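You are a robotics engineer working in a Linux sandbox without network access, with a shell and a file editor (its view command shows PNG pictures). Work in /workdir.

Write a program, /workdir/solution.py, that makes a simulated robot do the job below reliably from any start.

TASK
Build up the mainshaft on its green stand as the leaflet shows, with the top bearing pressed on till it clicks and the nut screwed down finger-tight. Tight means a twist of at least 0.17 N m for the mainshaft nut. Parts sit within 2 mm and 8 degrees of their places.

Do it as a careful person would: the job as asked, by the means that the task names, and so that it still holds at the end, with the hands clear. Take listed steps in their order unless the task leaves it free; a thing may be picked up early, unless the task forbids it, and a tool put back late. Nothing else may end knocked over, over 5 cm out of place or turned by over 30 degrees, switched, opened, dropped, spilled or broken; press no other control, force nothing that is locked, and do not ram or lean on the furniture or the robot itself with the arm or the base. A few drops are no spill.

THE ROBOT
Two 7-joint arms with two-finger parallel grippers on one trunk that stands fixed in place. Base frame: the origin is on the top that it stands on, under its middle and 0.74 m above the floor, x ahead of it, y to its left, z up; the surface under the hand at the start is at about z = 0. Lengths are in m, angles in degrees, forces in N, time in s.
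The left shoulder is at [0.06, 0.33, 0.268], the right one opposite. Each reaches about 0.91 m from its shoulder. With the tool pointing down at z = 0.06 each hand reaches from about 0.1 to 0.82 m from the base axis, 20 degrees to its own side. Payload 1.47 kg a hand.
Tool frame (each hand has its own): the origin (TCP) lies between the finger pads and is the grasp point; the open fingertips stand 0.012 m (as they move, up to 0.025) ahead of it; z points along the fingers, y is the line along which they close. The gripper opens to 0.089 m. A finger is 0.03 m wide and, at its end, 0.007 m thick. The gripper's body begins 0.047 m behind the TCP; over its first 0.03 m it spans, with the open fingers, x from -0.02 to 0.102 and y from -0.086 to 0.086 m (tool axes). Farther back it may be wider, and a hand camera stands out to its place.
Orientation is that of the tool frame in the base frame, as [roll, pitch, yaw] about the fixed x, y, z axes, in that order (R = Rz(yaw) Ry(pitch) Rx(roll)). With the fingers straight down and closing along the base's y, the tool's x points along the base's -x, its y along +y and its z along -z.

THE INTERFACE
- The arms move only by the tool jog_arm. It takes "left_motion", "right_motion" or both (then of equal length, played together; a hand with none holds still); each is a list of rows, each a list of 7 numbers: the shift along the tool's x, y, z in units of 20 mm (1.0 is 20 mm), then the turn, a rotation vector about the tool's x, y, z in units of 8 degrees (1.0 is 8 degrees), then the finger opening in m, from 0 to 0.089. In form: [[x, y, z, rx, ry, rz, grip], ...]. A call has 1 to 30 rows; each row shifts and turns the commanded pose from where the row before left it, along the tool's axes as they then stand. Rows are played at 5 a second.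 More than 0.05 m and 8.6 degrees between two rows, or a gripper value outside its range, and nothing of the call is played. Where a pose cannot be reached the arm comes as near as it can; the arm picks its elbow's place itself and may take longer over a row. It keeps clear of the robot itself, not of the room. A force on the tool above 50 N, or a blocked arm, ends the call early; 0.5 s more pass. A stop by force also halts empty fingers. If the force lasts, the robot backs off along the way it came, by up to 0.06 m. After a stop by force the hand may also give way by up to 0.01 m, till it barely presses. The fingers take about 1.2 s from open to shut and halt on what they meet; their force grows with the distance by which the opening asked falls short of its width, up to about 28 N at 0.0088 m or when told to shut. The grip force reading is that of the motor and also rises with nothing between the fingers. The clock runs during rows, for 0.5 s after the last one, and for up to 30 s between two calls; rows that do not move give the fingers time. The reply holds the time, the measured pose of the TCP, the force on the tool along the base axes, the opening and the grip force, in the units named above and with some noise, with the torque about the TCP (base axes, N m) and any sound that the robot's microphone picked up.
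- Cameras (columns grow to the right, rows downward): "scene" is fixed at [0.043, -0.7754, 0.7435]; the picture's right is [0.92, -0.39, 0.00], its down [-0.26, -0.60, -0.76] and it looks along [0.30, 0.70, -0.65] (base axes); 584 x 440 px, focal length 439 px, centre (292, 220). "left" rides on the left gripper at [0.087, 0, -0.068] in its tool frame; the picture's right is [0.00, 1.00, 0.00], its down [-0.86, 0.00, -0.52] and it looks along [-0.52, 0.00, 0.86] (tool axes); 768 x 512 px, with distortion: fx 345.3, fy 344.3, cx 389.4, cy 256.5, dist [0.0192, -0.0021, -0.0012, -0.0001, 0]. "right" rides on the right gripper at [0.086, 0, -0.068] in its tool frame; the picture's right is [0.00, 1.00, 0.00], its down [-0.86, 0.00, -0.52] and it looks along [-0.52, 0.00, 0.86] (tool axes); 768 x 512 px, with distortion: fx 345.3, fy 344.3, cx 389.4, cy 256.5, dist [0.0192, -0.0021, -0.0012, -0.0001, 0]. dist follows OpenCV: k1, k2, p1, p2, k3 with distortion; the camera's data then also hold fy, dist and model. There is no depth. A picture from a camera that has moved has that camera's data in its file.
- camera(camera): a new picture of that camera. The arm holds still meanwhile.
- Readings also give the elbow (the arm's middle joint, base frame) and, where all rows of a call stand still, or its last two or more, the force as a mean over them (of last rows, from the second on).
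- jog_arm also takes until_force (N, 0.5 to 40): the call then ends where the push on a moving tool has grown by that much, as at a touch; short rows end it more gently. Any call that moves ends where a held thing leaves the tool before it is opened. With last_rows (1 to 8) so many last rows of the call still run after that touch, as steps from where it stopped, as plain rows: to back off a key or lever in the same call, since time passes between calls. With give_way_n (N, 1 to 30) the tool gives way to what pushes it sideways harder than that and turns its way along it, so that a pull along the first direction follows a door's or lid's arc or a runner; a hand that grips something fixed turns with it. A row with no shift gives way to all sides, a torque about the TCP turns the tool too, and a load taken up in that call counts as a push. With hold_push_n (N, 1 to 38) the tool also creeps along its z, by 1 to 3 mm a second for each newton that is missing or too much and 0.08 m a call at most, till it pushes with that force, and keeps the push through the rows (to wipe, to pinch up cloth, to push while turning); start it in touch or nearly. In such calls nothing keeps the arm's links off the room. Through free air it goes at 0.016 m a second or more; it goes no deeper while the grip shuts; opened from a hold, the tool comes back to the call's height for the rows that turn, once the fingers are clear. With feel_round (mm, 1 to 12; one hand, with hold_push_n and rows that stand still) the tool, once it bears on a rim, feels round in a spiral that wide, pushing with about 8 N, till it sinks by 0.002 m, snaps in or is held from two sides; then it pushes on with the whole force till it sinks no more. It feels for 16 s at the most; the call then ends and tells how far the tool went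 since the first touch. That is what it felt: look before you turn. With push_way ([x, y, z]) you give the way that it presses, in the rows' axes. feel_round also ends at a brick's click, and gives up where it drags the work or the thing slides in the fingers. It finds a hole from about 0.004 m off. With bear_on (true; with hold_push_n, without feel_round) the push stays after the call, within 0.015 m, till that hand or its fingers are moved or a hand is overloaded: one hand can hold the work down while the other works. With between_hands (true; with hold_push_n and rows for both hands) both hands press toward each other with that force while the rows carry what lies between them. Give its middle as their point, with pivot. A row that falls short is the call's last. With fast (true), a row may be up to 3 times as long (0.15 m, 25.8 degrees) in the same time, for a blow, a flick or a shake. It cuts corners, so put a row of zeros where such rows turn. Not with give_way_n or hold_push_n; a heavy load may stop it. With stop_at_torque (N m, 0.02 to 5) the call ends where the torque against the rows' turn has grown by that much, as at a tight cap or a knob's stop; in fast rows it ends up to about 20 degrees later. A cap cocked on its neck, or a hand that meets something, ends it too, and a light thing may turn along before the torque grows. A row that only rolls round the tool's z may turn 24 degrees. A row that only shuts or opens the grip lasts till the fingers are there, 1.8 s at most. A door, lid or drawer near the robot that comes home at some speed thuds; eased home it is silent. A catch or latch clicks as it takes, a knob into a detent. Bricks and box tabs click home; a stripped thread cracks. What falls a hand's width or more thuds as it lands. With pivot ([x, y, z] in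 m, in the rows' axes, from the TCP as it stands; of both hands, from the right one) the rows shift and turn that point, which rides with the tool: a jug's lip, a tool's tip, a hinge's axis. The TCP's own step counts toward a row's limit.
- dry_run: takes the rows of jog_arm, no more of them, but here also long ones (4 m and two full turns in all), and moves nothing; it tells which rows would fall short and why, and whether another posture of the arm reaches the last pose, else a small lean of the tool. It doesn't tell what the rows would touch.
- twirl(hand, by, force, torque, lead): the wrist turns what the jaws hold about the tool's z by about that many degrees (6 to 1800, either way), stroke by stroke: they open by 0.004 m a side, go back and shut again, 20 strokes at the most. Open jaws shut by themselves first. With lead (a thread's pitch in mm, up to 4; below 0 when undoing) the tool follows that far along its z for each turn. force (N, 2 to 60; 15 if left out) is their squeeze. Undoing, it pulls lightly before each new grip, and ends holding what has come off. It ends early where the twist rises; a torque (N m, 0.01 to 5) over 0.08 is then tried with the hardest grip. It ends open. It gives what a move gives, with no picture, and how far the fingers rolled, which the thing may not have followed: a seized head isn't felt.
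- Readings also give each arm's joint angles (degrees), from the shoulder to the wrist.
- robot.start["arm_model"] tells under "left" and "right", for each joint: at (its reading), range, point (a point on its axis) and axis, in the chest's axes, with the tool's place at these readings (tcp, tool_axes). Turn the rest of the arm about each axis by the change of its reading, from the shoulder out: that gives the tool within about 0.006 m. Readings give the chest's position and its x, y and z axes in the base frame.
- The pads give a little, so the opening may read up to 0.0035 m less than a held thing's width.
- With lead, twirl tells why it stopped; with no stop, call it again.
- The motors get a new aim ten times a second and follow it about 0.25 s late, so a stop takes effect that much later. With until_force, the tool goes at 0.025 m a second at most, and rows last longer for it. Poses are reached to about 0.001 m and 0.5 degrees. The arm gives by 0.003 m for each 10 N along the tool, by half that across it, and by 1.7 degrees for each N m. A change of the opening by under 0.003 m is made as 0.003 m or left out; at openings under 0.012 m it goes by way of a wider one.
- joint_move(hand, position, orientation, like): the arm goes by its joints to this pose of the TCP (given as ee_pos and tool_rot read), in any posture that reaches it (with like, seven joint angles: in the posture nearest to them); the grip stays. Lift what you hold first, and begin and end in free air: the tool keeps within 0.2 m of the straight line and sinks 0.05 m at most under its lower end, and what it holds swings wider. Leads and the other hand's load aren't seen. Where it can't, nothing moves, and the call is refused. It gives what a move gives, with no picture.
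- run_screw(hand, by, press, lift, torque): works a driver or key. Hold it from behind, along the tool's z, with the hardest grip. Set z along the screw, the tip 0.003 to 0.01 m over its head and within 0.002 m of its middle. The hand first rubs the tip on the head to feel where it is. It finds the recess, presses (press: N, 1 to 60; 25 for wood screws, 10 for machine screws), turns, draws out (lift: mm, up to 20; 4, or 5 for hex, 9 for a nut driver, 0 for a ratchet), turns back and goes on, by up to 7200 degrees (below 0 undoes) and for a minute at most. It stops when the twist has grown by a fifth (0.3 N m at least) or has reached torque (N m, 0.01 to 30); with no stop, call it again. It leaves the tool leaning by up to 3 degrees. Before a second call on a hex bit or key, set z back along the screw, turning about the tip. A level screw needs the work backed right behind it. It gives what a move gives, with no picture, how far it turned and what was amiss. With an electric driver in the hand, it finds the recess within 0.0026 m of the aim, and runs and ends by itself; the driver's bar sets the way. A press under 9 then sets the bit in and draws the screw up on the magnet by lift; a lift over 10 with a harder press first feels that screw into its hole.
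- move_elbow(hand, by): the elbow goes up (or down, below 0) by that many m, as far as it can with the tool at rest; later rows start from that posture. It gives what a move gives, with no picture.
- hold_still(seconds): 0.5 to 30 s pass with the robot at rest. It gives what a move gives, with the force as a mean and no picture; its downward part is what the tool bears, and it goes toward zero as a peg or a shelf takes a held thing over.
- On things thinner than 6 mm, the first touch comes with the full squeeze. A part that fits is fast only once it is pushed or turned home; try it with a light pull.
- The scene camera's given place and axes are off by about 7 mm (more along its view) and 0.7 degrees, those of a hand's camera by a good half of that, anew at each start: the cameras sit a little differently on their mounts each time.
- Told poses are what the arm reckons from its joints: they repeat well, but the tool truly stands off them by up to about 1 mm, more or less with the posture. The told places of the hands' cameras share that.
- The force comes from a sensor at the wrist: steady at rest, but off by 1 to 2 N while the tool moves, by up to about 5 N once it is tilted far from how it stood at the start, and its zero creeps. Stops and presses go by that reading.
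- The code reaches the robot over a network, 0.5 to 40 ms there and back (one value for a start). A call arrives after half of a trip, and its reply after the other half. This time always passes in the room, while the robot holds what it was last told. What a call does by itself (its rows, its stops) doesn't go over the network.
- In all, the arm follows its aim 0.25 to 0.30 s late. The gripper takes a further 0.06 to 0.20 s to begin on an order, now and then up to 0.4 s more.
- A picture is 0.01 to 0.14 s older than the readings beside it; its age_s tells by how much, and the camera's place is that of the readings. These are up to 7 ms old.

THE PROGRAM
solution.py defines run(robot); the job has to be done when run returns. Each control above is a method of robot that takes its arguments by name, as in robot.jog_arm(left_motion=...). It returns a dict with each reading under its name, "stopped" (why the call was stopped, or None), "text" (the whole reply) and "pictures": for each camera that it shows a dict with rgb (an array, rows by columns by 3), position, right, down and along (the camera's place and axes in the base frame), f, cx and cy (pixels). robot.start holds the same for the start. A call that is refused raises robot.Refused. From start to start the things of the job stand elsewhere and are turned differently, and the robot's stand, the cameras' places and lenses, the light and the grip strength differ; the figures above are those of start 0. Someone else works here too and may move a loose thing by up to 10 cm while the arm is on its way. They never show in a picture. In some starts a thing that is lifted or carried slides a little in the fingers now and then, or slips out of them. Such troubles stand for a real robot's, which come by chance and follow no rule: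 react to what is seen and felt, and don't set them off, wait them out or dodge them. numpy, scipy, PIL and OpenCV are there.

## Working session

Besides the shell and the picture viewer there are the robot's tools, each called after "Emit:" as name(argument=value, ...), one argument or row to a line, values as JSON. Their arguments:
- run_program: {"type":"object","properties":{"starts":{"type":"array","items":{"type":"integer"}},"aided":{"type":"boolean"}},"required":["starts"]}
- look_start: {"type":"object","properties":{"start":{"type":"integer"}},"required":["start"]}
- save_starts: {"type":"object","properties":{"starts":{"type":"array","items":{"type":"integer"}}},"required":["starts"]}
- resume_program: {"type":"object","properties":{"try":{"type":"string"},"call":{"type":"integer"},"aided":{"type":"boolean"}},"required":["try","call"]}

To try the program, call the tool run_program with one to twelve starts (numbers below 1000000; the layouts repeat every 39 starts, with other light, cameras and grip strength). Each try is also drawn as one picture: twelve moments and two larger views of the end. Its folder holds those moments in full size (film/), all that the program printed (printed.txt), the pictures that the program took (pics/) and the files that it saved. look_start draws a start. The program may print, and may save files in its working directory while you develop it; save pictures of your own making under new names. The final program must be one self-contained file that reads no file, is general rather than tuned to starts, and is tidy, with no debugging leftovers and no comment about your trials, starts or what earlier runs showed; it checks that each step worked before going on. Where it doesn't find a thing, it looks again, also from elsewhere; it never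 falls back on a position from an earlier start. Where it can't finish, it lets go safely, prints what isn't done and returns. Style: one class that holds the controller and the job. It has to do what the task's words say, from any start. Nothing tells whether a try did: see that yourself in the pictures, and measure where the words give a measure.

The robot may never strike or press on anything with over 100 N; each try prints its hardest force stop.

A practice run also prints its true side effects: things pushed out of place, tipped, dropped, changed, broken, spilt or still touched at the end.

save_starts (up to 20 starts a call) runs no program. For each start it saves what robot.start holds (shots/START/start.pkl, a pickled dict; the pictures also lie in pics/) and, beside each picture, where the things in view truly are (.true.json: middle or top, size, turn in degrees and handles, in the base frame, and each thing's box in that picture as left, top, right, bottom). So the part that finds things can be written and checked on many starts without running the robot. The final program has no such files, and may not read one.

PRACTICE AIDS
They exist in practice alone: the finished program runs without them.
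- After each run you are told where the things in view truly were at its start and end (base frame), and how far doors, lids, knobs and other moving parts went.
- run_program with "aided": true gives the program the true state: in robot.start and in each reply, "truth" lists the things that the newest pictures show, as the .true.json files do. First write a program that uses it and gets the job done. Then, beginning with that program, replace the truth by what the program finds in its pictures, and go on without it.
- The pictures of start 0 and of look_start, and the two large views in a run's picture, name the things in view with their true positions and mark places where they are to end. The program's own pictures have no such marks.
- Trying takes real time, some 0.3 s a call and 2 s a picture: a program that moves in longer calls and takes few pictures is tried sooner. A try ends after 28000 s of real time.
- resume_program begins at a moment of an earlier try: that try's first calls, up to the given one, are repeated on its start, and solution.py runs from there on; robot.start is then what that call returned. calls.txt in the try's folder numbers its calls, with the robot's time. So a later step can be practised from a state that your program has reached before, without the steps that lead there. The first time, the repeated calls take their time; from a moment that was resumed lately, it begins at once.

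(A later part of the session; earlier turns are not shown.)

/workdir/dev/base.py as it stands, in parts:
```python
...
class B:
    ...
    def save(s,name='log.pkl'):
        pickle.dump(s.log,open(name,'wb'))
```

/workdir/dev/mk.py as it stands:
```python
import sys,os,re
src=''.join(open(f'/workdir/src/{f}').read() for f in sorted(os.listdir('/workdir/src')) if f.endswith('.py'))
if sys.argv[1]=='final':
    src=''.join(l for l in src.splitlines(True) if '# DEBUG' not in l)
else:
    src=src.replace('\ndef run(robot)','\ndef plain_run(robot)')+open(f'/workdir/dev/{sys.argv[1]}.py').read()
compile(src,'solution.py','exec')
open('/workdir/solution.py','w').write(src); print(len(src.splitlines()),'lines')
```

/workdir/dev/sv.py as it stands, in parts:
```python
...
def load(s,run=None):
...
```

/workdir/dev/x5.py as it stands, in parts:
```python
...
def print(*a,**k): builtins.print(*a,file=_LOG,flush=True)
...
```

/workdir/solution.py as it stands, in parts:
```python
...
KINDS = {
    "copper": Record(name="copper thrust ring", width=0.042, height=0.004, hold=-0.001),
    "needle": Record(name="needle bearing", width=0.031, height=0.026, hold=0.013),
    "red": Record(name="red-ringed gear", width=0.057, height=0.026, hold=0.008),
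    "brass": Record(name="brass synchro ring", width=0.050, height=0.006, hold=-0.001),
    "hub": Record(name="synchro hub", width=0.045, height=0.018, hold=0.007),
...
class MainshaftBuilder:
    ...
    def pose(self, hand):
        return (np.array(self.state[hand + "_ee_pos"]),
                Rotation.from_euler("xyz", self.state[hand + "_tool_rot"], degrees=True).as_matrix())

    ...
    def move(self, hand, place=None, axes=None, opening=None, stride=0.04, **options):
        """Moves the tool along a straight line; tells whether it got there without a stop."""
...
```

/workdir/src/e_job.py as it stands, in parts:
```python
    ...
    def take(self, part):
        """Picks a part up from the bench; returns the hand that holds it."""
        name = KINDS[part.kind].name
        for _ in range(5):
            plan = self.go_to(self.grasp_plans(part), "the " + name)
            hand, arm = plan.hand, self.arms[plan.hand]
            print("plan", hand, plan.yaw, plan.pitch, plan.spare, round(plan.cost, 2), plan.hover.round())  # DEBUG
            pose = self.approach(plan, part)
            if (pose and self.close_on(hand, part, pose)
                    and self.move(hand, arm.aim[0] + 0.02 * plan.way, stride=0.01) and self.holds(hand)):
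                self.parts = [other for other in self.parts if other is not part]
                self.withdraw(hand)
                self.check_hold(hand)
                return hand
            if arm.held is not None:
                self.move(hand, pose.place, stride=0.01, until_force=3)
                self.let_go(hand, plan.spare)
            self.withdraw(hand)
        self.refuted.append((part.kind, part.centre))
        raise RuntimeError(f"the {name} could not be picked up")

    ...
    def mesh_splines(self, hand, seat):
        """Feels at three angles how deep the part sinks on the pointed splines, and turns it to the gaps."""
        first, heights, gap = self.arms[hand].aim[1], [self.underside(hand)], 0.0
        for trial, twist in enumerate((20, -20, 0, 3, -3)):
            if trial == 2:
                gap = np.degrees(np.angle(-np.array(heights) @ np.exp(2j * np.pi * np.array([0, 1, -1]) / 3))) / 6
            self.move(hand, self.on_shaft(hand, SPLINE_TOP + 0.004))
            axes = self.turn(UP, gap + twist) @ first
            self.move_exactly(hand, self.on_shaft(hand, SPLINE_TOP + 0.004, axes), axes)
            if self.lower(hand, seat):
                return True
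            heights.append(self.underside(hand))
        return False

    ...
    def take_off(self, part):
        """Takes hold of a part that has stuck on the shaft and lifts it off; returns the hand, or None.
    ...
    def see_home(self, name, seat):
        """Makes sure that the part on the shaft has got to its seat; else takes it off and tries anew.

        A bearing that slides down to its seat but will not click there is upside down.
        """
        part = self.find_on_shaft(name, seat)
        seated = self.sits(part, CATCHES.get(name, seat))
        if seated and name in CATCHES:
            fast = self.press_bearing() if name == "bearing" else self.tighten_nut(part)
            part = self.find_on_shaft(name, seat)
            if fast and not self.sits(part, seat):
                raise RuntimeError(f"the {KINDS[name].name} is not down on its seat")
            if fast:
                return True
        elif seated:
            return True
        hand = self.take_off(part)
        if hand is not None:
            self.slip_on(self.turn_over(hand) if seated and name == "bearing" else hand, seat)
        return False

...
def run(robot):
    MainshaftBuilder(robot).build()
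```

```bash
cd /workdir; python - <<'E'
def sub(f,a,b,n=1):
    f='src/'+f; s=open(f).read(); assert s.count(a)==n,(f,a,s.count(a)); open(f,'w').write(s.replace(a,b))
J='e_job.py'
sub(J,'for trial, twist in','for attempt, twist in'); sub(J,'if trial == 2:','if attempt == 2:')
sub(J,'''            if arm.held is not None:
                self.move(hand, pose.place, stride=0.01, until_force=3)
''','''            if arm.held is not None:
                print(f"The grip on the {name} did not hold.")
                self.move(hand, pose.place, stride=0.01, until_force=3)
''')
sub(J,'''        hand = self.take_off(part)
''','''        print(f"The {KINDS[name].name} does not sit right and is taken off again.")
        hand = self.take_off(part)
''')
E
python dev/mk.py final; md5sum solution.py; cp solution.py dev/final_v1.py
```

```text
1679 lines
f18b322c01c30c83d6b650b5b223b875  solution.py
```

Emit:
run_program(
  starts=[157,159,161,164,165,167,168,171,173,175,177,179],
)

```text
start 157: the program ran to its end; ended at 1134 s after 782 calls; force stops 0; side effects: none; picture: runs/041_start157/film.png
truly, at the start (base frame, m): copper thrust ring middle [0.227, -0.116, 0.019], turned -91.0 degrees; needle bearing middle [0.513, 0.258, 0.013], turned -29.0 degrees; red-ringed gear middle [0.39, 0.294, 0.022], turned -84.0 degrees; brass synchro ring middle [0.24, 0.12, 0.02], turned -57.0 degrees; synchro hub middle [0.427, 0.025, 0.009], turned 11.0 degrees; grooved shift sleeve middle [0.389, 0.182, 0.021], turned -144.0 degrees; brass synchro ring middle [0.311, -0.203, 0.02], turned -25.0 degrees; needle bearing middle [0.414, -0.065, 0.017], turned -133.0 degrees; blue-ringed gear middle [0.17, -0.249, 0.018], turned 2.0 degrees; yellow-ringed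 gear middle [0.216, 0.308, 0.018], turned 15.0 degrees; distance sleeve middle [0.278, 0.044, 0.016], turned 175.0 degrees; green-ringed gear middle [0.482, -0.368, 0.008], turned 138.0 degrees; black lock washer middle [0.325, 0.29, 0.019], turned 53.0 degrees; mainshaft bearing middle [0.304, -0.411, 0.007], turned -126.0 degrees; mainshaft nut middle [0.107, -0.007, 0.007], turned 30.0 degrees; mainshaft leaflet middle [0.61, -0.051, 0.133], turned -87.0 degrees
truly, at the end (base frame, m): red-ringed gear middle [0.28, 0.0, 0.071], turned -55.0 degrees; brass synchro ring middle [0.28, 0.0, 0.081], turned -85.0 degrees; grooved shift sleeve middle [0.28, 0.0, 0.093], turned -175.0 degrees; brass synchro ring middle [0.279, -0.001, 0.105], turned 7.0 degrees; blue-ringed gear middle [0.28, -0.001, 0.115], turned -76.0 degrees; yellow-ringed gear middle [0.28, 0.0, 0.137], turned -32.0 degrees; distance sleeve middle [0.28, 0.0, 0.151], turned -73.0 degrees; green-ringed gear middle [0.28, 0.0, 0.165], turned -153.0 degrees; black lock washer middle [0.28, -0.001, 0.189], turned -20.0 degrees; mainshaft bearing middle [0.28, 0.0, 0.18], turned -36.0 degrees; mainshaft nut middle [0.28, 0.0, 0.197], turned 98.0 degrees; pump cover middle [0.29, 0.58, 0.069], turned -90.0 degrees; flange nut middle [0.29, 0.524, 0.082], turned -90.0 degrees
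The grip on the synchro hub did not hold.
The grip on the distance sleeve did not hold.
The mainshaft is built up, with the bearing pressed home and the nut tight.

start 159: the program ran to its end; ended at 1190 s after 819 calls; force stops 0; side effects: none; picture: runs/041_start159/film.png
truly, at the start (base frame, m): copper thrust ring middle [0.258, -0.208, 0.019], turned -91.0 degrees; needle bearing middle [0.377, 0.007, 0.022], turned 47.0 degrees; red-ringed gear middle [0.34, -0.107, 0.021], turned 159.0 degrees; brass synchro ring middle [0.24, 0.02, 0.02], turned -57.0 degrees; synchro hub middle [0.354, -0.396, 0.018], turned 139.0 degrees; grooved shift sleeve middle [0.14, -0.14, 0.012], turned 134.0 degrees; brass synchro ring middle [0.342, -0.294, 0.02], turned -25.0 degrees; needle bearing middle [0.411, -0.133, 0.013], turned 11.0 degrees; blue-ringed gear middle [0.206, -0.313, 0.019], turned 46.0 degrees; yellow-ringed gear middle [0.095, 0.014, 0.009], turned 79.0 degrees; distance sleeve middle [0.427, 0.18, 0.015], turned 130.0 degrees; green-ringed gear middle [0.428, -0.069, 0.008], turned -51.0 degrees; black lock washer middle [0.325, 0.19, 0.019], turned 53.0 degrees; mainshaft nut middle [0.118, -0.051, 0.007], turned -132.0 degrees
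truly, at the end (base frame, m): red-ringed gear middle [0.28, -0.099, 0.071], turned -143.0 degrees; brass synchro ring middle [0.28, -0.101, 0.105], turned -86.0 degrees; grooved shift sleeve middle [0.28, -0.1, 0.093], turned 153.0 degrees; blue-ringed gear middle [0.28, -0.1, 0.115], turned -97.0 degrees; yellow-ringed gear middle [0.28, -0.1, 0.137], turned 90.0 degrees; distance sleeve middle [0.28, -0.1, 0.151], turned 115.0 degrees; green-ringed gear middle [0.28, -0.1, 0.165], turned -31.0 degrees; black lock washer middle [0.28, -0.1, 0.189], turned 47.0 degrees; mainshaft bearing middle [0.28, -0.1, 0.18], turned -137.0 degrees; mainshaft nut middle [0.28, -0.1, 0.197], turned -113.0 degrees
Mishap: the mainshaft nut is not where it was seen.
The mainshaft is built up, with the bearing pressed home and the nut tight.

start 161: the program ran to its end; ended at 1311 s after 937 calls; force stops 0; side effects: none; picture: runs/041_start161/film.png
truly, at the start (base frame, m): copper thrust ring middle [0.188, -0.169, 0.019], turned -90.0 degrees; needle bearing middle [0.189, 0.176, 0.022], turned 94.0 degrees; red-ringed gear middle [0.044, 0.182, 0.013], turned -66.0 degrees; brass synchro ring middle [0.19, 0.07, 0.02], turned -57.0 degrees; synchro hub middle [0.267, -0.13, 0.018], turned -125.0 degrees; grooved shift sleeve middle [0.275, 0.07, 0.021], turned -35.0 degrees; brass synchro ring middle [0.274, -0.253, 0.02], turned -24.0 degrees; needle bearing middle [0.246, -0.427, 0.013], turned 27.0 degrees; blue-ringed gear middle [0.366, -0.305, 0.022], turned -48.0 degrees; yellow-ringed gear middle [0.408, 0.239, 0.015], turned -171.0 degrees; distance sleeve middle [0.19, 0.24, 0.015], turned 20.0 degrees; green-ringed gear middle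 [0.354, -0.052, 0.008], turned -75.0 degrees; black lock washer middle [0.275, 0.24, 0.019], turned 53.0 degrees; mainshaft bearing middle [0.384, -0.226, 0.016], turned 14.0 degrees; mainshaft nut middle [0.345, 0.177, 0.016], turned -17.0 degrees; mainshaft leaflet middle [0.552, -0.068, 0.133], turned -90.0 degrees
truly, at the end (base frame, m): red-ringed gear middle [0.23, -0.05, 0.071], turned -128.0 degrees; grooved shift sleeve middle [0.23, -0.05, 0.093], turned -123.0 degrees; brass synchro ring middle [0.229, -0.05, 0.105], turned 19.0 degrees; blue-ringed gear middle [0.23, -0.05, 0.115], turned -14.0 degrees; yellow-ringed gear middle [0.23, -0.05, 0.137], turned 33.0 degrees; distance sleeve middle [0.23, -0.05, 0.151], turned -11.0 degrees; green-ringed gear middle [0.23, -0.05, 0.165], turned -30.0 degrees; black lock washer middle [0.23, -0.05, 0.189], turned 51.0 degrees; mainshaft bearing middle [0.23, -0.05, 0.18], turned 44.0 degrees; mainshaft nut middle [0.23, -0.05, 0.197], turned -45.0 degrees
The grip on the shift sleeve did not hold.
Mishap: the shift sleeve is not where it was seen.
The shift sleeve does not sit right and is taken off again.
The mainshaft is built up, with the bearing pressed home and the nut tight.

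start 164: the program ran to its end; ended at 1181 s after 833 calls; force stops 0; side effects: none; picture: runs/041_start164/film.png
truly, at the start (base frame, m): copper thrust ring middle [0.253, -0.233, 0.019], turned -88.0 degrees; red-ringed gear middle [0.186, 0.214, 0.019], turned 163.0 degrees; brass synchro ring middle [0.24, 0.02, 0.02], turned -57.0 degrees; synchro hub middle [0.154, -0.427, 0.009], turned 129.0 degrees; grooved shift sleeve middle [0.296, 0.115, 0.021], turned -89.0 degrees; brass synchro ring middle [0.341, -0.315, 0.02], turned -22.0 degrees; needle bearing middle [0.39, -0.141, 0.013], turned -146.0 degrees; blue-ringed gear middle [0.412, -0.402, 0.022], turned 105.0 degrees; yellow-ringed gear middle [0.422, -0.066, 0.009], turned 42.0 degrees; distance sleeve middle [0.389, 0.196, 0.015], turned -141.0 degrees; green-ringed gear middle [0.167, -0.133, 0.008], turned -54.0 degrees; black lock washer middle [0.325, 0.19, 0.019], turned 53.0 degrees; mainshaft bearing middle [0.443, -0.324, 0.016], turned 83.0 degrees; left gear board middle [0.325, 0.105, 0.009], turned -90.0 degrees; right gear board middle [0.341, -0.315, 0.009], turned -88.0 degrees
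truly, at the end (base frame, m): red-ringed gear middle [0.279, -0.099, 0.071], turned -134.0 degrees; brass synchro ring middle [0.28, -0.101, 0.105], turned -86.0 degrees; grooved shift sleeve middle [0.28, -0.1, 0.093], turned -91.0 degrees; blue-ringed gear middle [0.28, -0.1, 0.115], turned 161.0 degrees; yellow-ringed gear middle [0.28, -0.1, 0.137], turned 31.0 degrees; distance sleeve middle [0.28, -0.1, 0.151], turned -146.0 degrees; green-ringed gear middle [0.28, -0.1, 0.165], turned -31.0 degrees; black lock washer middle [0.281, -0.1, 0.189], turned 54.0 degrees; mainshaft bearing middle [0.28, -0.1, 0.18], turned 153.0 degrees; mainshaft nut middle [0.28, -0.1, 0.197], turned 48.0 degrees
The shift sleeve does not sit right and is taken off again.
The lock washer does not sit right and is taken off again.
The mainshaft is built up, with the bearing pressed home and the nut tight.

start 165: the program ran to its end; ended at 1168 s after 833 calls; force stops 0; side effects: none; picture: runs/041_start165/film.png
truly, at the start (base frame, m): copper thrust ring middle [0.19, -0.47, 0.019], turned -90.0 degrees; needle bearing middle [0.318, -0.24, 0.022], turned -85.0 degrees; red-ringed gear middle [0.36, -0.145, 0.022], turned -68.0 degrees; brass synchro ring middle [0.19, -0.23, 0.02], turned -57.0 degrees; synchro hub middle [0.186, -0.73, 0.009], turned 0.0 degrees; grooved shift sleeve middle [0.0, -0.195, 0.012], turned -107.0 degrees; brass synchro ring middle [0.275, -0.555, 0.02], turned -24.0 degrees; needle bearing middle [0.386, -0.628, 0.022], turned -82.0 degrees; blue-ringed gear middle [0.277, -0.455, 0.022], turned 1.0 degrees; yellow-ringed gear middle [0.327, -0.349, 0.009], turned 92.0 degrees; distance sleeve middle [0.191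, -0.025, 0.015], turned -137.0 degrees; green-ringed gear middle [0.4, -0.373, 0.008], turned -174.0 degrees; black lock washer middle [0.275, -0.06, 0.019], turned 53.0 degrees; mainshaft bearing middle [0.068, -0.711, 0.007], turned -100.0 degrees; mainshaft nut middle [0.458, -0.076, 0.007], turned -72.0 degrees; flange nut middle [0.24, 0.174, 0.082], turned -90.0 degrees
truly, at the end (base frame, m): red-ringed gear middle [0.23, -0.35, 0.071], turned -130.0 degrees; brass synchro ring middle [0.23, -0.351, 0.105], turned -107.0 degrees; grooved shift sleeve middle [0.23, -0.35, 0.093], turned 59.0 degrees; blue-ringed gear middle [0.23, -0.351, 0.115], turned 32.0 degrees; yellow-ringed gear middle [0.23, -0.35, 0.137], turned 93.0 degrees; distance sleeve middle [0.23, -0.35, 0.151], turned -123.0 degrees; green-ringed gear middle [0.23, -0.35, 0.165], turned -146.0 degrees; black lock washer middle [0.231, -0.35, 0.189], turned 53.0 degrees; mainshaft bearing middle [0.23, -0.35, 0.18], turned -11.0 degrees; mainshaft nut middle [0.23, -0.35, 0.197], turned 2.0 degrees; right gear board middle [0.275, -0.555, 0.009], turned -90.0 degrees; oil pump leaflet middle [0.569, 0.23, 0.133], turned -90.0 degrees
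The grip on the copper thrust ring did not hold.
The grip on the needle bearing did not hold.
Mishap: the needle bearing is not where it was seen.
The grip on the shift sleeve did not hold.
The mainshaft is built up, with the bearing pressed home and the nut tight.

start 167: the program ran to its end; ended at 1420 s after 981 calls; force stops 0; side effects: none; picture: runs/041_start167/film.png
truly, at the start (base frame, m): copper thrust ring middle [0.24, -0.12, 0.019], turned -90.0 degrees; needle bearing middle [0.113, 0.207, 0.013], turned 123.0 degrees; red-ringed gear middle [0.36, 0.208, 0.022], turned -120.0 degrees; brass synchro ring middle [0.261, 0.12, 0.02], turned -55.0 degrees; synchro hub middle [0.153, 0.073, 0.009], turned 47.0 degrees; grooved shift sleeve middle [0.136, -0.061, 0.012], turned 33.0 degrees; brass synchro ring middle [0.325, -0.205, 0.02], turned -24.0 degrees; needle bearing middle [0.417, -0.146, 0.022], turned 111.0 degrees; blue-ringed gear middle [0.434, -0.214, 0.022], turned 67.0 degrees; yellow-ringed gear middle [0.438, -0.002, 0.009], turned -35.0 degrees; distance sleeve middle [0.219, 0.33, 0.012], turned 151.0 degrees; green-ringed gear middle [0.356, 0.028, 0.008], turned -61.0 degrees; black lock washer middle [0.339, 0.293, 0.019], turned 55.0 degrees; mainshaft bearing middle [0.063, -0.243, 0.007], turned -80.0 degrees; mainshaft nut middle [0.479, 0.292, 0.012], turned -78.0 degrees; right gear board middle [0.325, -0.205, 0.009], turned -90.0 degrees
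truly, at the end (base frame, m): red-ringed gear middle [0.28, 0.001, 0.071], turned -144.0 degrees; grooved shift sleeve middle [0.28, 0.0, 0.093], turned -54.0 degrees; brass synchro ring middle [0.28, 0.0, 0.105], turned 7.0 degrees; blue-ringed gear middle [0.28, 0.0, 0.115], turned 97.0 degrees; yellow-ringed gear middle [0.28, 0.0, 0.137], turned -28.0 degrees; distance sleeve middle [0.28, 0.0, 0.151], turned -71.0 degrees; green-ringed gear middle [0.28, 0.0, 0.165], turned -149.0 degrees; black lock washer middle [0.28, 0.0, 0.189], turned -36.0 degrees; mainshaft bearing middle [0.28, 0.0, 0.18], turned -147.0 degrees; mainshaft nut middle [0.28, 0.0, 0.197], turned -94.0 degrees; pump cover middle [0.29, 0.58, 0.069], turned -90.0 degrees; brass wear plate middle [0.29, 0.58, 0.055], turned -90.0 degrees; wooden gear block middle [0.26, 0.41, 0.013], turned -90.0 degrees
The brass synchro ring does not sit right and is taken off again.
Mishap: the synchro hub is not where it was seen.
The shift sleeve does not sit right and is taken off again.
Mishap: the mainshaft nut is not where it was seen.
The grip on the mainshaft nut did not hold.
The mainshaft is built up, with the bearing pressed home and the nut tight.

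start 168: the program ran to its end; ended at 1090 s after 758 calls; force stops 0; side effects: none; picture: runs/041_start168/film.png
truly, at the start (base frame, m): copper thrust ring middle [0.247, -0.138, 0.019], turned -86.0 degrees; needle bearing middle [0.429, 0.011, 0.013], turned 93.0 degrees; red-ringed gear middle [0.446, 0.188, 0.022], turned 102.0 degrees; brass synchro ring middle [0.24, 0.12, 0.02], turned -57.0 degrees; synchro hub middle [0.338, -0.001, 0.016], turned 101.0 degrees; grooved shift sleeve middle [0.101, 0.025, 0.012], turned 70.0 degrees; brass synchro ring middle [0.338, -0.217, 0.02], turned -20.0 degrees; needle bearing middle [0.289, -0.343, 0.022], turned 28.0 degrees; blue-ringed gear middle [0.222, -0.366, 0.017], turned 24.0 degrees; yellow-ringed gear middle [0.049, 0.216, 0.009], turned -4.0 degrees; distance sleeve middle [0.389, 0.074, 0.013], turned -98.0 degrees; green-ringed gear middle [0.411, -0.155, 0.017], turned 145.0 degrees; black lock washer middle [0.325, 0.29, 0.019], turned 53.0 degrees; mainshaft bearing middle [0.101, -0.183, 0.007], turned 152.0 degrees; mainshaft nut middle [0.392, 0.273, 0.016], turned 63.0 degrees; left gear board middle [0.325, 0.205, 0.009], turned -90.0 degrees
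truly, at the end (base frame, m): red-ringed gear middle [0.279, 0.001, 0.071], turned 76.0 degrees; grooved shift sleeve middle [0.28, 0.0, 0.093], turned 80.0 degrees; brass synchro ring middle [0.28, -0.001, 0.105], turned 24.0 degrees; blue-ringed gear middle [0.28, -0.001, 0.115], turned 115.0 degrees; yellow-ringed gear middle [0.28, 0.0, 0.137], turned -150.0 degrees; distance sleeve middle [0.28, 0.0, 0.151], turned -82.0 degrees; green-ringed gear middle [0.28, 0.001, 0.165], turned 151.0 degrees; black lock washer middle [0.28, 0.001, 0.189], turned -20.0 degrees; mainshaft bearing middle [0.28, 0.0, 0.18], turned -178.0 degrees; mainshaft nut middle [0.28, 0.0, 0.197], turned 73.0 degrees; pump gear middle [0.26, 0.41, 0.036], turned -90.0 degrees; wooden gear block middle [0.26, 0.41, 0.013], turned -90.0 degrees
The mainshaft is built up, with the bearing pressed home and the nut tight.

start 171: the program ran to its end; ended at 1293 s after 874 calls; force stops 0; side effects: none; picture: runs/041_start171/film.png
truly, at the start (base frame, m): copper thrust ring middle [0.229, -0.221, 0.019], turned -88.0 degrees; needle bearing middle [0.168, 0.038, 0.013], turned -133.0 degrees; red-ringed gear middle [0.421, 0.033, 0.022], turned -39.0 degrees; brass synchro ring middle [0.24, 0.02, 0.02], turned -57.0 degrees; synchro hub middle [0.189, -0.382, 0.017], turned -72.0 degrees; grooved shift sleeve middle [0.325, 0.02, 0.021], turned -35.0 degrees; brass synchro ring middle [0.317, -0.303, 0.02], turned -22.0 degrees; needle bearing middle [0.358, -0.403, 0.022], turned 38.0 degrees; blue-ringed gear middle [0.288, -0.528, 0.013], turned -4.0 degrees; yellow-ringed gear middle [0.233, 0.199, 0.018], turned -133.0 degrees; green-ringed gear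 middle [0.423, -0.113, 0.008], turned -173.0 degrees; black lock washer middle [0.325, 0.19, 0.019], turned 53.0 degrees; mainshaft bearing middle [0.159, -0.08, 0.007], turned 43.0 degrees; mainshaft nut middle [0.44, 0.2, 0.016], turned 32.0 degrees
truly, at the end (base frame, m): red-ringed gear middle [0.281, -0.1, 0.071], turned -55.0 degrees; brass synchro ring middle [0.281, -0.099, 0.105], turned -87.0 degrees; grooved shift sleeve middle [0.28, -0.1, 0.093], turned -25.0 degrees; blue-ringed gear middle [0.28, -0.1, 0.115], turned 59.0 degrees; yellow-ringed gear middle [0.28, -0.1, 0.137], turned -152.0 degrees; distance sleeve middle [0.28, -0.1, 0.151], turned 116.0 degrees; green-ringed gear middle [0.28, -0.1, 0.165], turned -149.0 degrees; black lock washer middle [0.28, -0.1, 0.189], turned 52.0 degrees; mainshaft bearing middle [0.28, -0.1, 0.18], turned 8.0 degrees; mainshaft nut middle [0.28, -0.1, 0.197], turned 83.0 degrees
The shift sleeve does not sit right and is taken off again.
Mishap: the blue-ringed gear is not where it was seen.
The mainshaft is built up, with the bearing pressed home and the nut tight.

start 173: the program ran to its end; ended at 1431 s after 954 calls; force stops 0; side effects: none; picture: runs/041_start173/film.png
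truly, at the start (base frame, m): copper thrust ring middle [0.24, -0.12, 0.019], turned -90.0 degrees; needle bearing middle [0.437, 0.199, 0.022], turned 70.0 degrees; red-ringed gear middle [0.386, 0.019, 0.013], turned -18.0 degrees; brass synchro ring middle [0.247, 0.113, 0.02], turned -57.0 degrees; grooved shift sleeve middle [0.155, 0.064, 0.012], turned -76.0 degrees; brass synchro ring middle [0.325, -0.205, 0.02], turned -24.0 degrees; needle bearing middle [0.357, -0.363, 0.015], turned 177.0 degrees; blue-ringed gear middle [0.441, -0.211, 0.022], turned 26.0 degrees; yellow-ringed gear middle [0.212, 0.216, 0.018], turned 80.0 degrees; distance sleeve middle [0.42, 0.289, 0.015], turned -98.0 degrees; green-ringed gear middle [0.417, -0.329, 0.017], turned 160.0 degrees; black lock washer middle [0.333, 0.283, 0.019], turned 53.0 degrees; mainshaft bearing middle [0.193, -0.218, 0.014], turned 175.0 degrees; mainshaft nut middle [0.46, -0.044, 0.007], turned -154.0 degrees; left gear board middle [0.332, 0.198, 0.009], turned -90.0 degrees; mainshaft leaflet middle [0.59, 0.123, 0.133], turned -90.0 degrees
truly, at the end (base frame, m): red-ringed gear middle [0.279, -0.001, 0.071], turned -15.0 degrees; brass synchro ring middle [0.281, 0.001, 0.105], turned -93.0 degrees; grooved shift sleeve middle [0.281, 0.0, 0.093], turned -98.0 degrees; blue-ringed gear middle [0.28, 0.0, 0.115], turned 55.0 degrees; yellow-ringed gear middle [0.28, 0.0, 0.137], turned 28.0 degrees; distance sleeve middle [0.28, 0.0, 0.151], turned -108.0 degrees; green-ringed gear middle [0.28, 0.0, 0.165], turned -148.0 degrees; black lock washer middle [0.281, 0.0, 0.189], turned -20.0 degrees; mainshaft bearing middle [0.28, 0.0, 0.18], turned -95.0 degrees; mainshaft nut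 middle [0.28, 0.0, 0.197], turned 175.0 degrees; pump gear middle [0.26, 0.41, 0.036], turned -90.0 degrees; wooden gear block middle [0.26, 0.41, 0.013], turned -90.0 degrees
Mishap: the shift sleeve slipped out of the fingers.
The needle bearing does not sit right and is taken off again.
The mainshaft is built up, with the bearing pressed home and the nut tight.

start 175: the program ran to its end; ended at 1329 s after 908 calls; force stops 0; side effects: none; picture: runs/041_start175/film.png
truly, at the start (base frame, m): copper thrust ring middle [0.19, -0.17, 0.019], turned -90.0 degrees; needle bearing middle [0.313, 0.181, 0.022], turned 160.0 degrees; red-ringed gear middle [0.101, 0.006, 0.013], turned 127.0 degrees; brass synchro ring middle [0.194, 0.07, 0.02], turned -59.0 degrees; synchro hub middle [0.342, -0.386, 0.016], turned -144.0 degrees; grooved shift sleeve middle [0.356, 0.026, 0.021], turned -82.0 degrees; brass synchro ring middle [0.275, -0.255, 0.02], turned -24.0 degrees; needle bearing middle [0.401, -0.114, 0.013], turned 137.0 degrees; blue-ringed gear middle [0.078, -0.212, 0.013], turned 177.0 degrees; yellow-ringed gear middle [0.1, 0.14, 0.009], turned 163.0 degrees; distance sleeve middle [0.13, -0.072, 0.006], turned -82.0 degrees; green-ringed gear middle [0.409, -0.297, 0.014], turned 8.0 degrees; black lock washer middle [0.284, 0.238, 0.019], turned 51.0 degrees; mainshaft bearing middle [0.24, -0.445, 0.007], turned 43.0 degrees; mainshaft nut middle [0.348, -0.058, 0.007], turned -130.0 degrees; mainshaft leaflet middle [0.56, -0.05, 0.133], turned -93.0 degrees
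truly, at the end (base frame, m): red-ringed gear middle [0.23, -0.05, 0.071], turned 87.0 degrees; grooved shift sleeve middle [0.23, -0.05, 0.093], turned 50.0 degrees; brass synchro ring middle [0.229, -0.051, 0.105], turned 19.0 degrees; blue-ringed gear middle [0.229, -0.05, 0.115], turned 116.0 degrees; yellow-ringed gear middle [0.23, -0.05, 0.137], turned 150.0 degrees; distance sleeve middle [0.23, -0.05, 0.151], turned -98.0 degrees; green-ringed gear middle [0.23, -0.05, 0.165], turned -29.0 degrees; black lock washer middle [0.23, -0.05, 0.189], turned 46.0 degrees; mainshaft bearing middle [0.23, -0.05, 0.18], turned 131.0 degrees; mainshaft nut middle [0.23, -0.05, 0.197], turned -102.0 degrees
The shift sleeve does not sit right and is taken off again.
The shift sleeve does not sit right and is taken off again.
The shift sleeve does not sit right and is taken off again.
The mainshaft is built up, with the bearing pressed home and the nut tight.

start 177: the program ran to its end; ended at 1146 s after 773 calls; force stops 0; side effects: none; picture: runs/041_start177/film.png
truly, at the start (base frame, m): copper thrust ring middle [0.24, -0.02, 0.019], turned -90.0 degrees; brass synchro ring middle [0.24, 0.22, 0.02], turned -57.0 degrees; synchro hub middle [0.256, -0.181, 0.018], turned 154.0 degrees; grooved shift sleeve middle [0.362, 0.118, 0.012], turned -19.0 degrees; brass synchro ring middle [0.325, -0.105, 0.02], turned -24.0 degrees; needle bearing middle [0.132, -0.209, 0.013], turned 171.0 degrees; blue-ringed gear middle [0.369, -0.187, 0.022], turned -176.0 degrees; yellow-ringed gear middle [0.4, 0.218, 0.018], turned 120.0 degrees; distance sleeve middle [0.123, 0.221, 0.006], turned -2.0 degrees; green-ringed gear middle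 [0.142, 0.089, 0.008], turned -117.0 degrees; black lock washer middle [0.325, 0.39, 0.019], turned 53.0 degrees; mainshaft bearing middle [0.28, -0.325, 0.007], turned 20.0 degrees; mainshaft nut middle [0.366, 0.049, 0.007], turned 9.0 degrees; flange nut middle [0.29, 0.624, 0.082], turned -90.0 degrees
truly, at the end (base frame, m): red-ringed gear middle [0.279, 0.099, 0.071], turned 142.0 degrees; brass synchro ring middle [0.28, 0.1, 0.105], turned -86.0 degrees; grooved shift sleeve middle [0.279, 0.1, 0.093], turned -28.0 degrees; blue-ringed gear middle [0.28, 0.1, 0.115], turned -146.0 degrees; yellow-ringed gear middle [0.28, 0.1, 0.137], turned 93.0 degrees; distance sleeve middle [0.28, 0.1, 0.151], turned 58.0 degrees; green-ringed gear middle [0.28, 0.1, 0.165], turned -153.0 degrees; black lock washer middle [0.28, 0.1, 0.189], turned -1.0 degrees; mainshaft bearing middle [0.28, 0.1, 0.18], turned 34.0 degrees; mainshaft nut middle [0.28, 0.1, 0.197], turned -23.0 degrees
The mainshaft is built up, with the bearing pressed home and the nut tight.

start 179: the program ran to its end; ended at 1098 s after 786 calls; force stops 0; side effects: none; picture: runs/041_start179/film.png
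truly, at the start (base frame, m): copper thrust ring middle [0.256, -0.164, 0.019], turned -89.0 degrees; needle bearing middle [0.36, 0.12, 0.022], turned 148.0 degrees; red-ringed gear middle [0.416, -0.018, 0.013], turned -113.0 degrees; brass synchro ring middle [0.24, 0.07, 0.02], turned -57.0 degrees; synchro hub middle [0.115, 0.038, 0.009], turned -3.0 degrees; grooved shift sleeve middle [0.044, 0.16, 0.012], turned 107.0 degrees; brass synchro ring middle [0.342, -0.247, 0.02], turned -23.0 degrees; needle bearing middle [0.143, -0.158, 0.013], turned -33.0 degrees; blue-ringed gear middle [0.234, -0.468, 0.013], turned 33.0 degrees; yellow-ringed gear middle [0.258, 0.161, 0.018], turned 150.0 degrees; distance sleeve middle [0.427, 0.24, 0.015], turned 33.0 degrees; green-ringed gear middle [0.053, -0.125, 0.008], turned 20.0 degrees; black lock washer middle [0.325, 0.24, 0.019], turned 53.0 degrees; mainshaft bearing middle [0.377, -0.439, 0.007], turned 17.0 degrees; mainshaft nut middle [0.306, 0.074, 0.016], turned -32.0 degrees
truly, at the end (base frame, m): red-ringed gear middle [0.281, -0.05, 0.071], turned -125.0 degrees; grooved shift sleeve middle [0.28, -0.05, 0.093], turned 109.0 degrees; brass synchro ring middle [0.28, -0.05, 0.105], turned 10.0 degrees; blue-ringed gear middle [0.28, -0.05, 0.115], turned 26.0 degrees; yellow-ringed gear middle [0.28, -0.05, 0.137], turned 152.0 degrees; distance sleeve middle [0.281, -0.05, 0.151], turned 17.0 degrees; green-ringed gear middle [0.28, -0.05, 0.165], turned 30.0 degrees; black lock washer middle [0.28, -0.05, 0.189], turned 36.0 degrees; mainshaft bearing middle [0.28, -0.05, 0.18], turned 69.0 degrees; mainshaft nut middle [0.28, -0.05, 0.197], turned -48.0 degrees
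The brass synchro ring does not sit right and is taken off again.
The mainshaft is built up, with the bearing pressed home and the nut tight.
```

```bash
cd /workdir; ls runs/041_start173 runs/041_start173/film; tail -12 runs/041_start173/calls.txt | cut -c1-200; python - <<'E'
import glob
from PIL import Image, ImageDraw
ds=sorted(glob.glob('runs/041_start*')); W,H=480,360
M=Image.new('RGB',(W*4,H*3))
for i,d in enumerate(ds):
    f=Image.open(d+'/film.png').convert('RGB'); 
    fs=sorted(glob.glob(d+'/film/*')); 
    im=Image.open([x for x in fs if 'end' not in x][-1]).convert('RGB').resize((W,H),Image.LANCZOS)
    ImageDraw.Draw(im).text((4,4),d[-3:],fill=(255,255,0)); M.paste(im,(W*(i%4),H*(i//4)))
M.save('m_end.png')
E
```

```text
runs/041_start173:
calls.txt
film
film.png
pics
printed.txt
solution.py

runs/041_start173/film:
00_0s.png
01_35s.png
02_80s.png
03_171s.png
04_243s.png
05_336s.png
06_476s.png
07_656s.png
08_854s.png
09_1051s.png
10_1228s.png
11_1431s.png
943 1400.6 s twirl
944 1401.9 s jog_arm
945 1406.9 s jog_arm
946 1419.5 s twirl
947 1420.3 s jog_arm
948 1421.4 s jog_arm
949 1422.9 s joint_move
950 1422.9 s camera
951 1426.3 s joint_move
952 1426.3 s camera
953 1429.0 s joint_move
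954 1431.3 s joint_move
```

View /workdir/m_end.png

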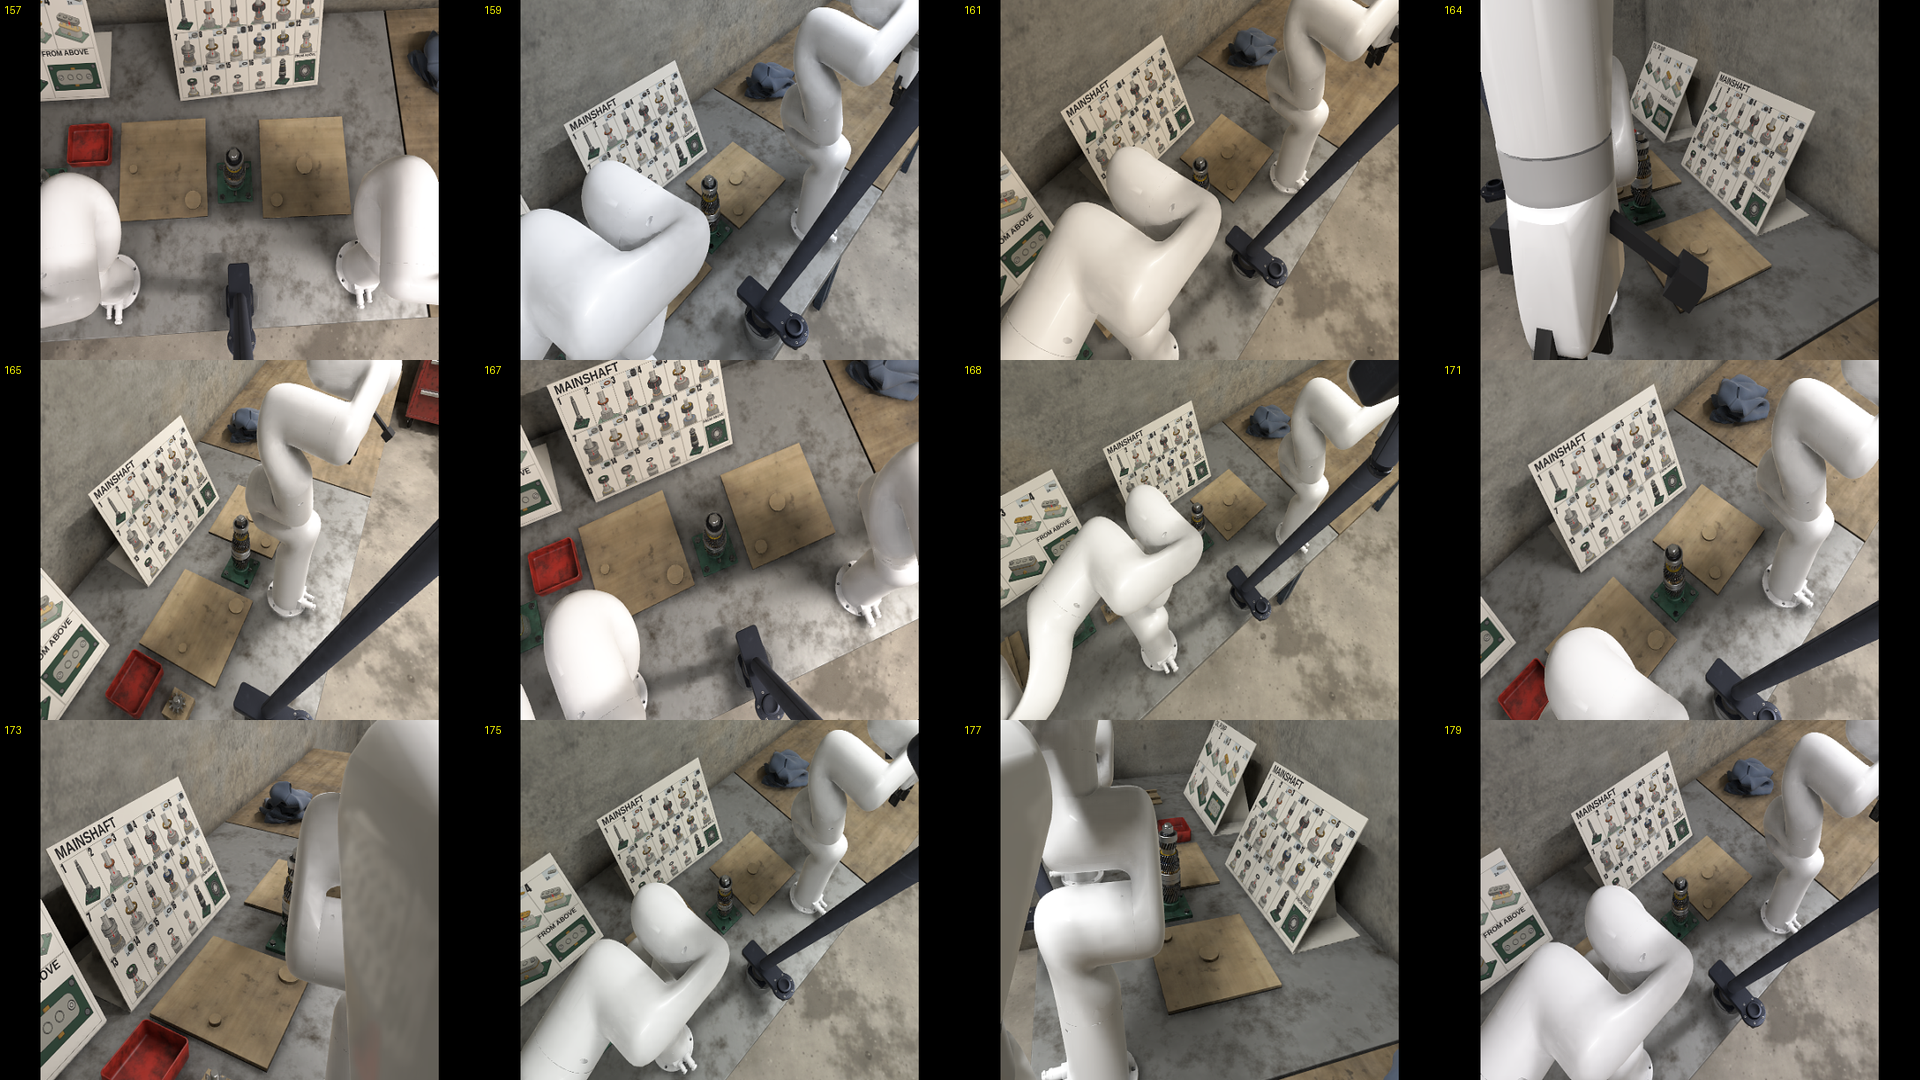

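```bash
cd /workdir; ls runs/041_start173/pics | wc -l; ls runs/041_start173/pics | head -6; grep -c camera runs/041_start173/calls.txt; ls runs/041_start173/pics | grep png | tail -70 | tr '\n' ' '
```

```text
282
000_left.json
000_left.png
000_right.json
000_right.png
000_scene.json
000_scene.png
138
349_right.png 351_right.png 353_right.png 356_right.png 360_right.png 362_right.png 365_right.png 367_right.png 372_right.png 374_right.png 383_right.png 408_right.png 410_right.png 417_left.png 419_left.png 428_left.png 454_left.png 456_left.png 463_right.png 465_right.png 474_right.png 501_right.png 530_right.png 566_right.png 570_right.png 572_right.png 581_right.png 603_right.png 605_right.png 618_left.png 621_left.png 646_left.png 648_left.png 654_right.png 656_right.png 665_right.png 691_right.png 693_right.png 699_left.png 701_left.png 710_left.png 749_left.png 751_left.png 755_left.png 757_left.png 767_left.png 793_left.png 795_left.png 800_right.png 802_right.png 812_right.png 875_right.png 877_right.png 884_left.png 886_left.png 895_left.png 918_left.png 920_left.png 932_left.png 934_left.png 938_left.png 940_left.png 949_left.png 960_left.png 962_left.png 969_right.png 971_right.png 980_right.png 988_right.png 990_right.png 
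```

```bash
cd /workdir; cat > /tmp/mm.py <<'E'
import sys,glob,json,numpy as np
from PIL import Image, ImageDraw
def crops(run,sx,sy,lo,hi):
    out=[]
    for f in sorted(glob.glob(f'runs/{run}/pics/*.png')):
        n=int(f.split('/')[-1].split('_')[0])
        if not lo<=n<=hi or 'scene' in f: continue
        j=json.load(open(f[:-3]+'json')); p=np.array(j['position']); A=np.array([j['right'],j['down'],j['along']])
        if np.hypot(p[0]-sx,p[1]-sy)>0.11 or p[2]<0.3: continue
        l=A@(np.array([sx,sy,0.125])-p); u=j['cx']+j['f']*l[0]/l[2]; v=j['cy']+j['f']*l[1]/l[2]
        im=Image.open(f).convert('RGB').crop((int(u-70),int(v-90),int(u+70),int(v+70))).resize((245,280),Image.LANCZOS)
        ImageDraw.Draw(im).text((3,3),run[-3:]+' '+str(n),fill=(255,255,0)); out.append(im)
    return out
ims=crops('041_start173',0.28,0.0,410,700)
M=Image.new('RGB',(245*7,280*((len(ims)+6)//7)))
for i,im in enumerate(ims): M.paste(im,(245*(i%7),280*(i//7)))
M.save('m_173.png')
ims=crops('041_start175',0.23,-0.05,270,640)[:21]
M=Image.new('RGB',(245*7,280*((len(ims)+6)//7)))
for i,im in enumerate(ims): M.paste(im,(245*(i%7),280*(i//7)))
M.save('m_175.png')
E
python /tmp/mm.py
```

```text
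(no output)
```

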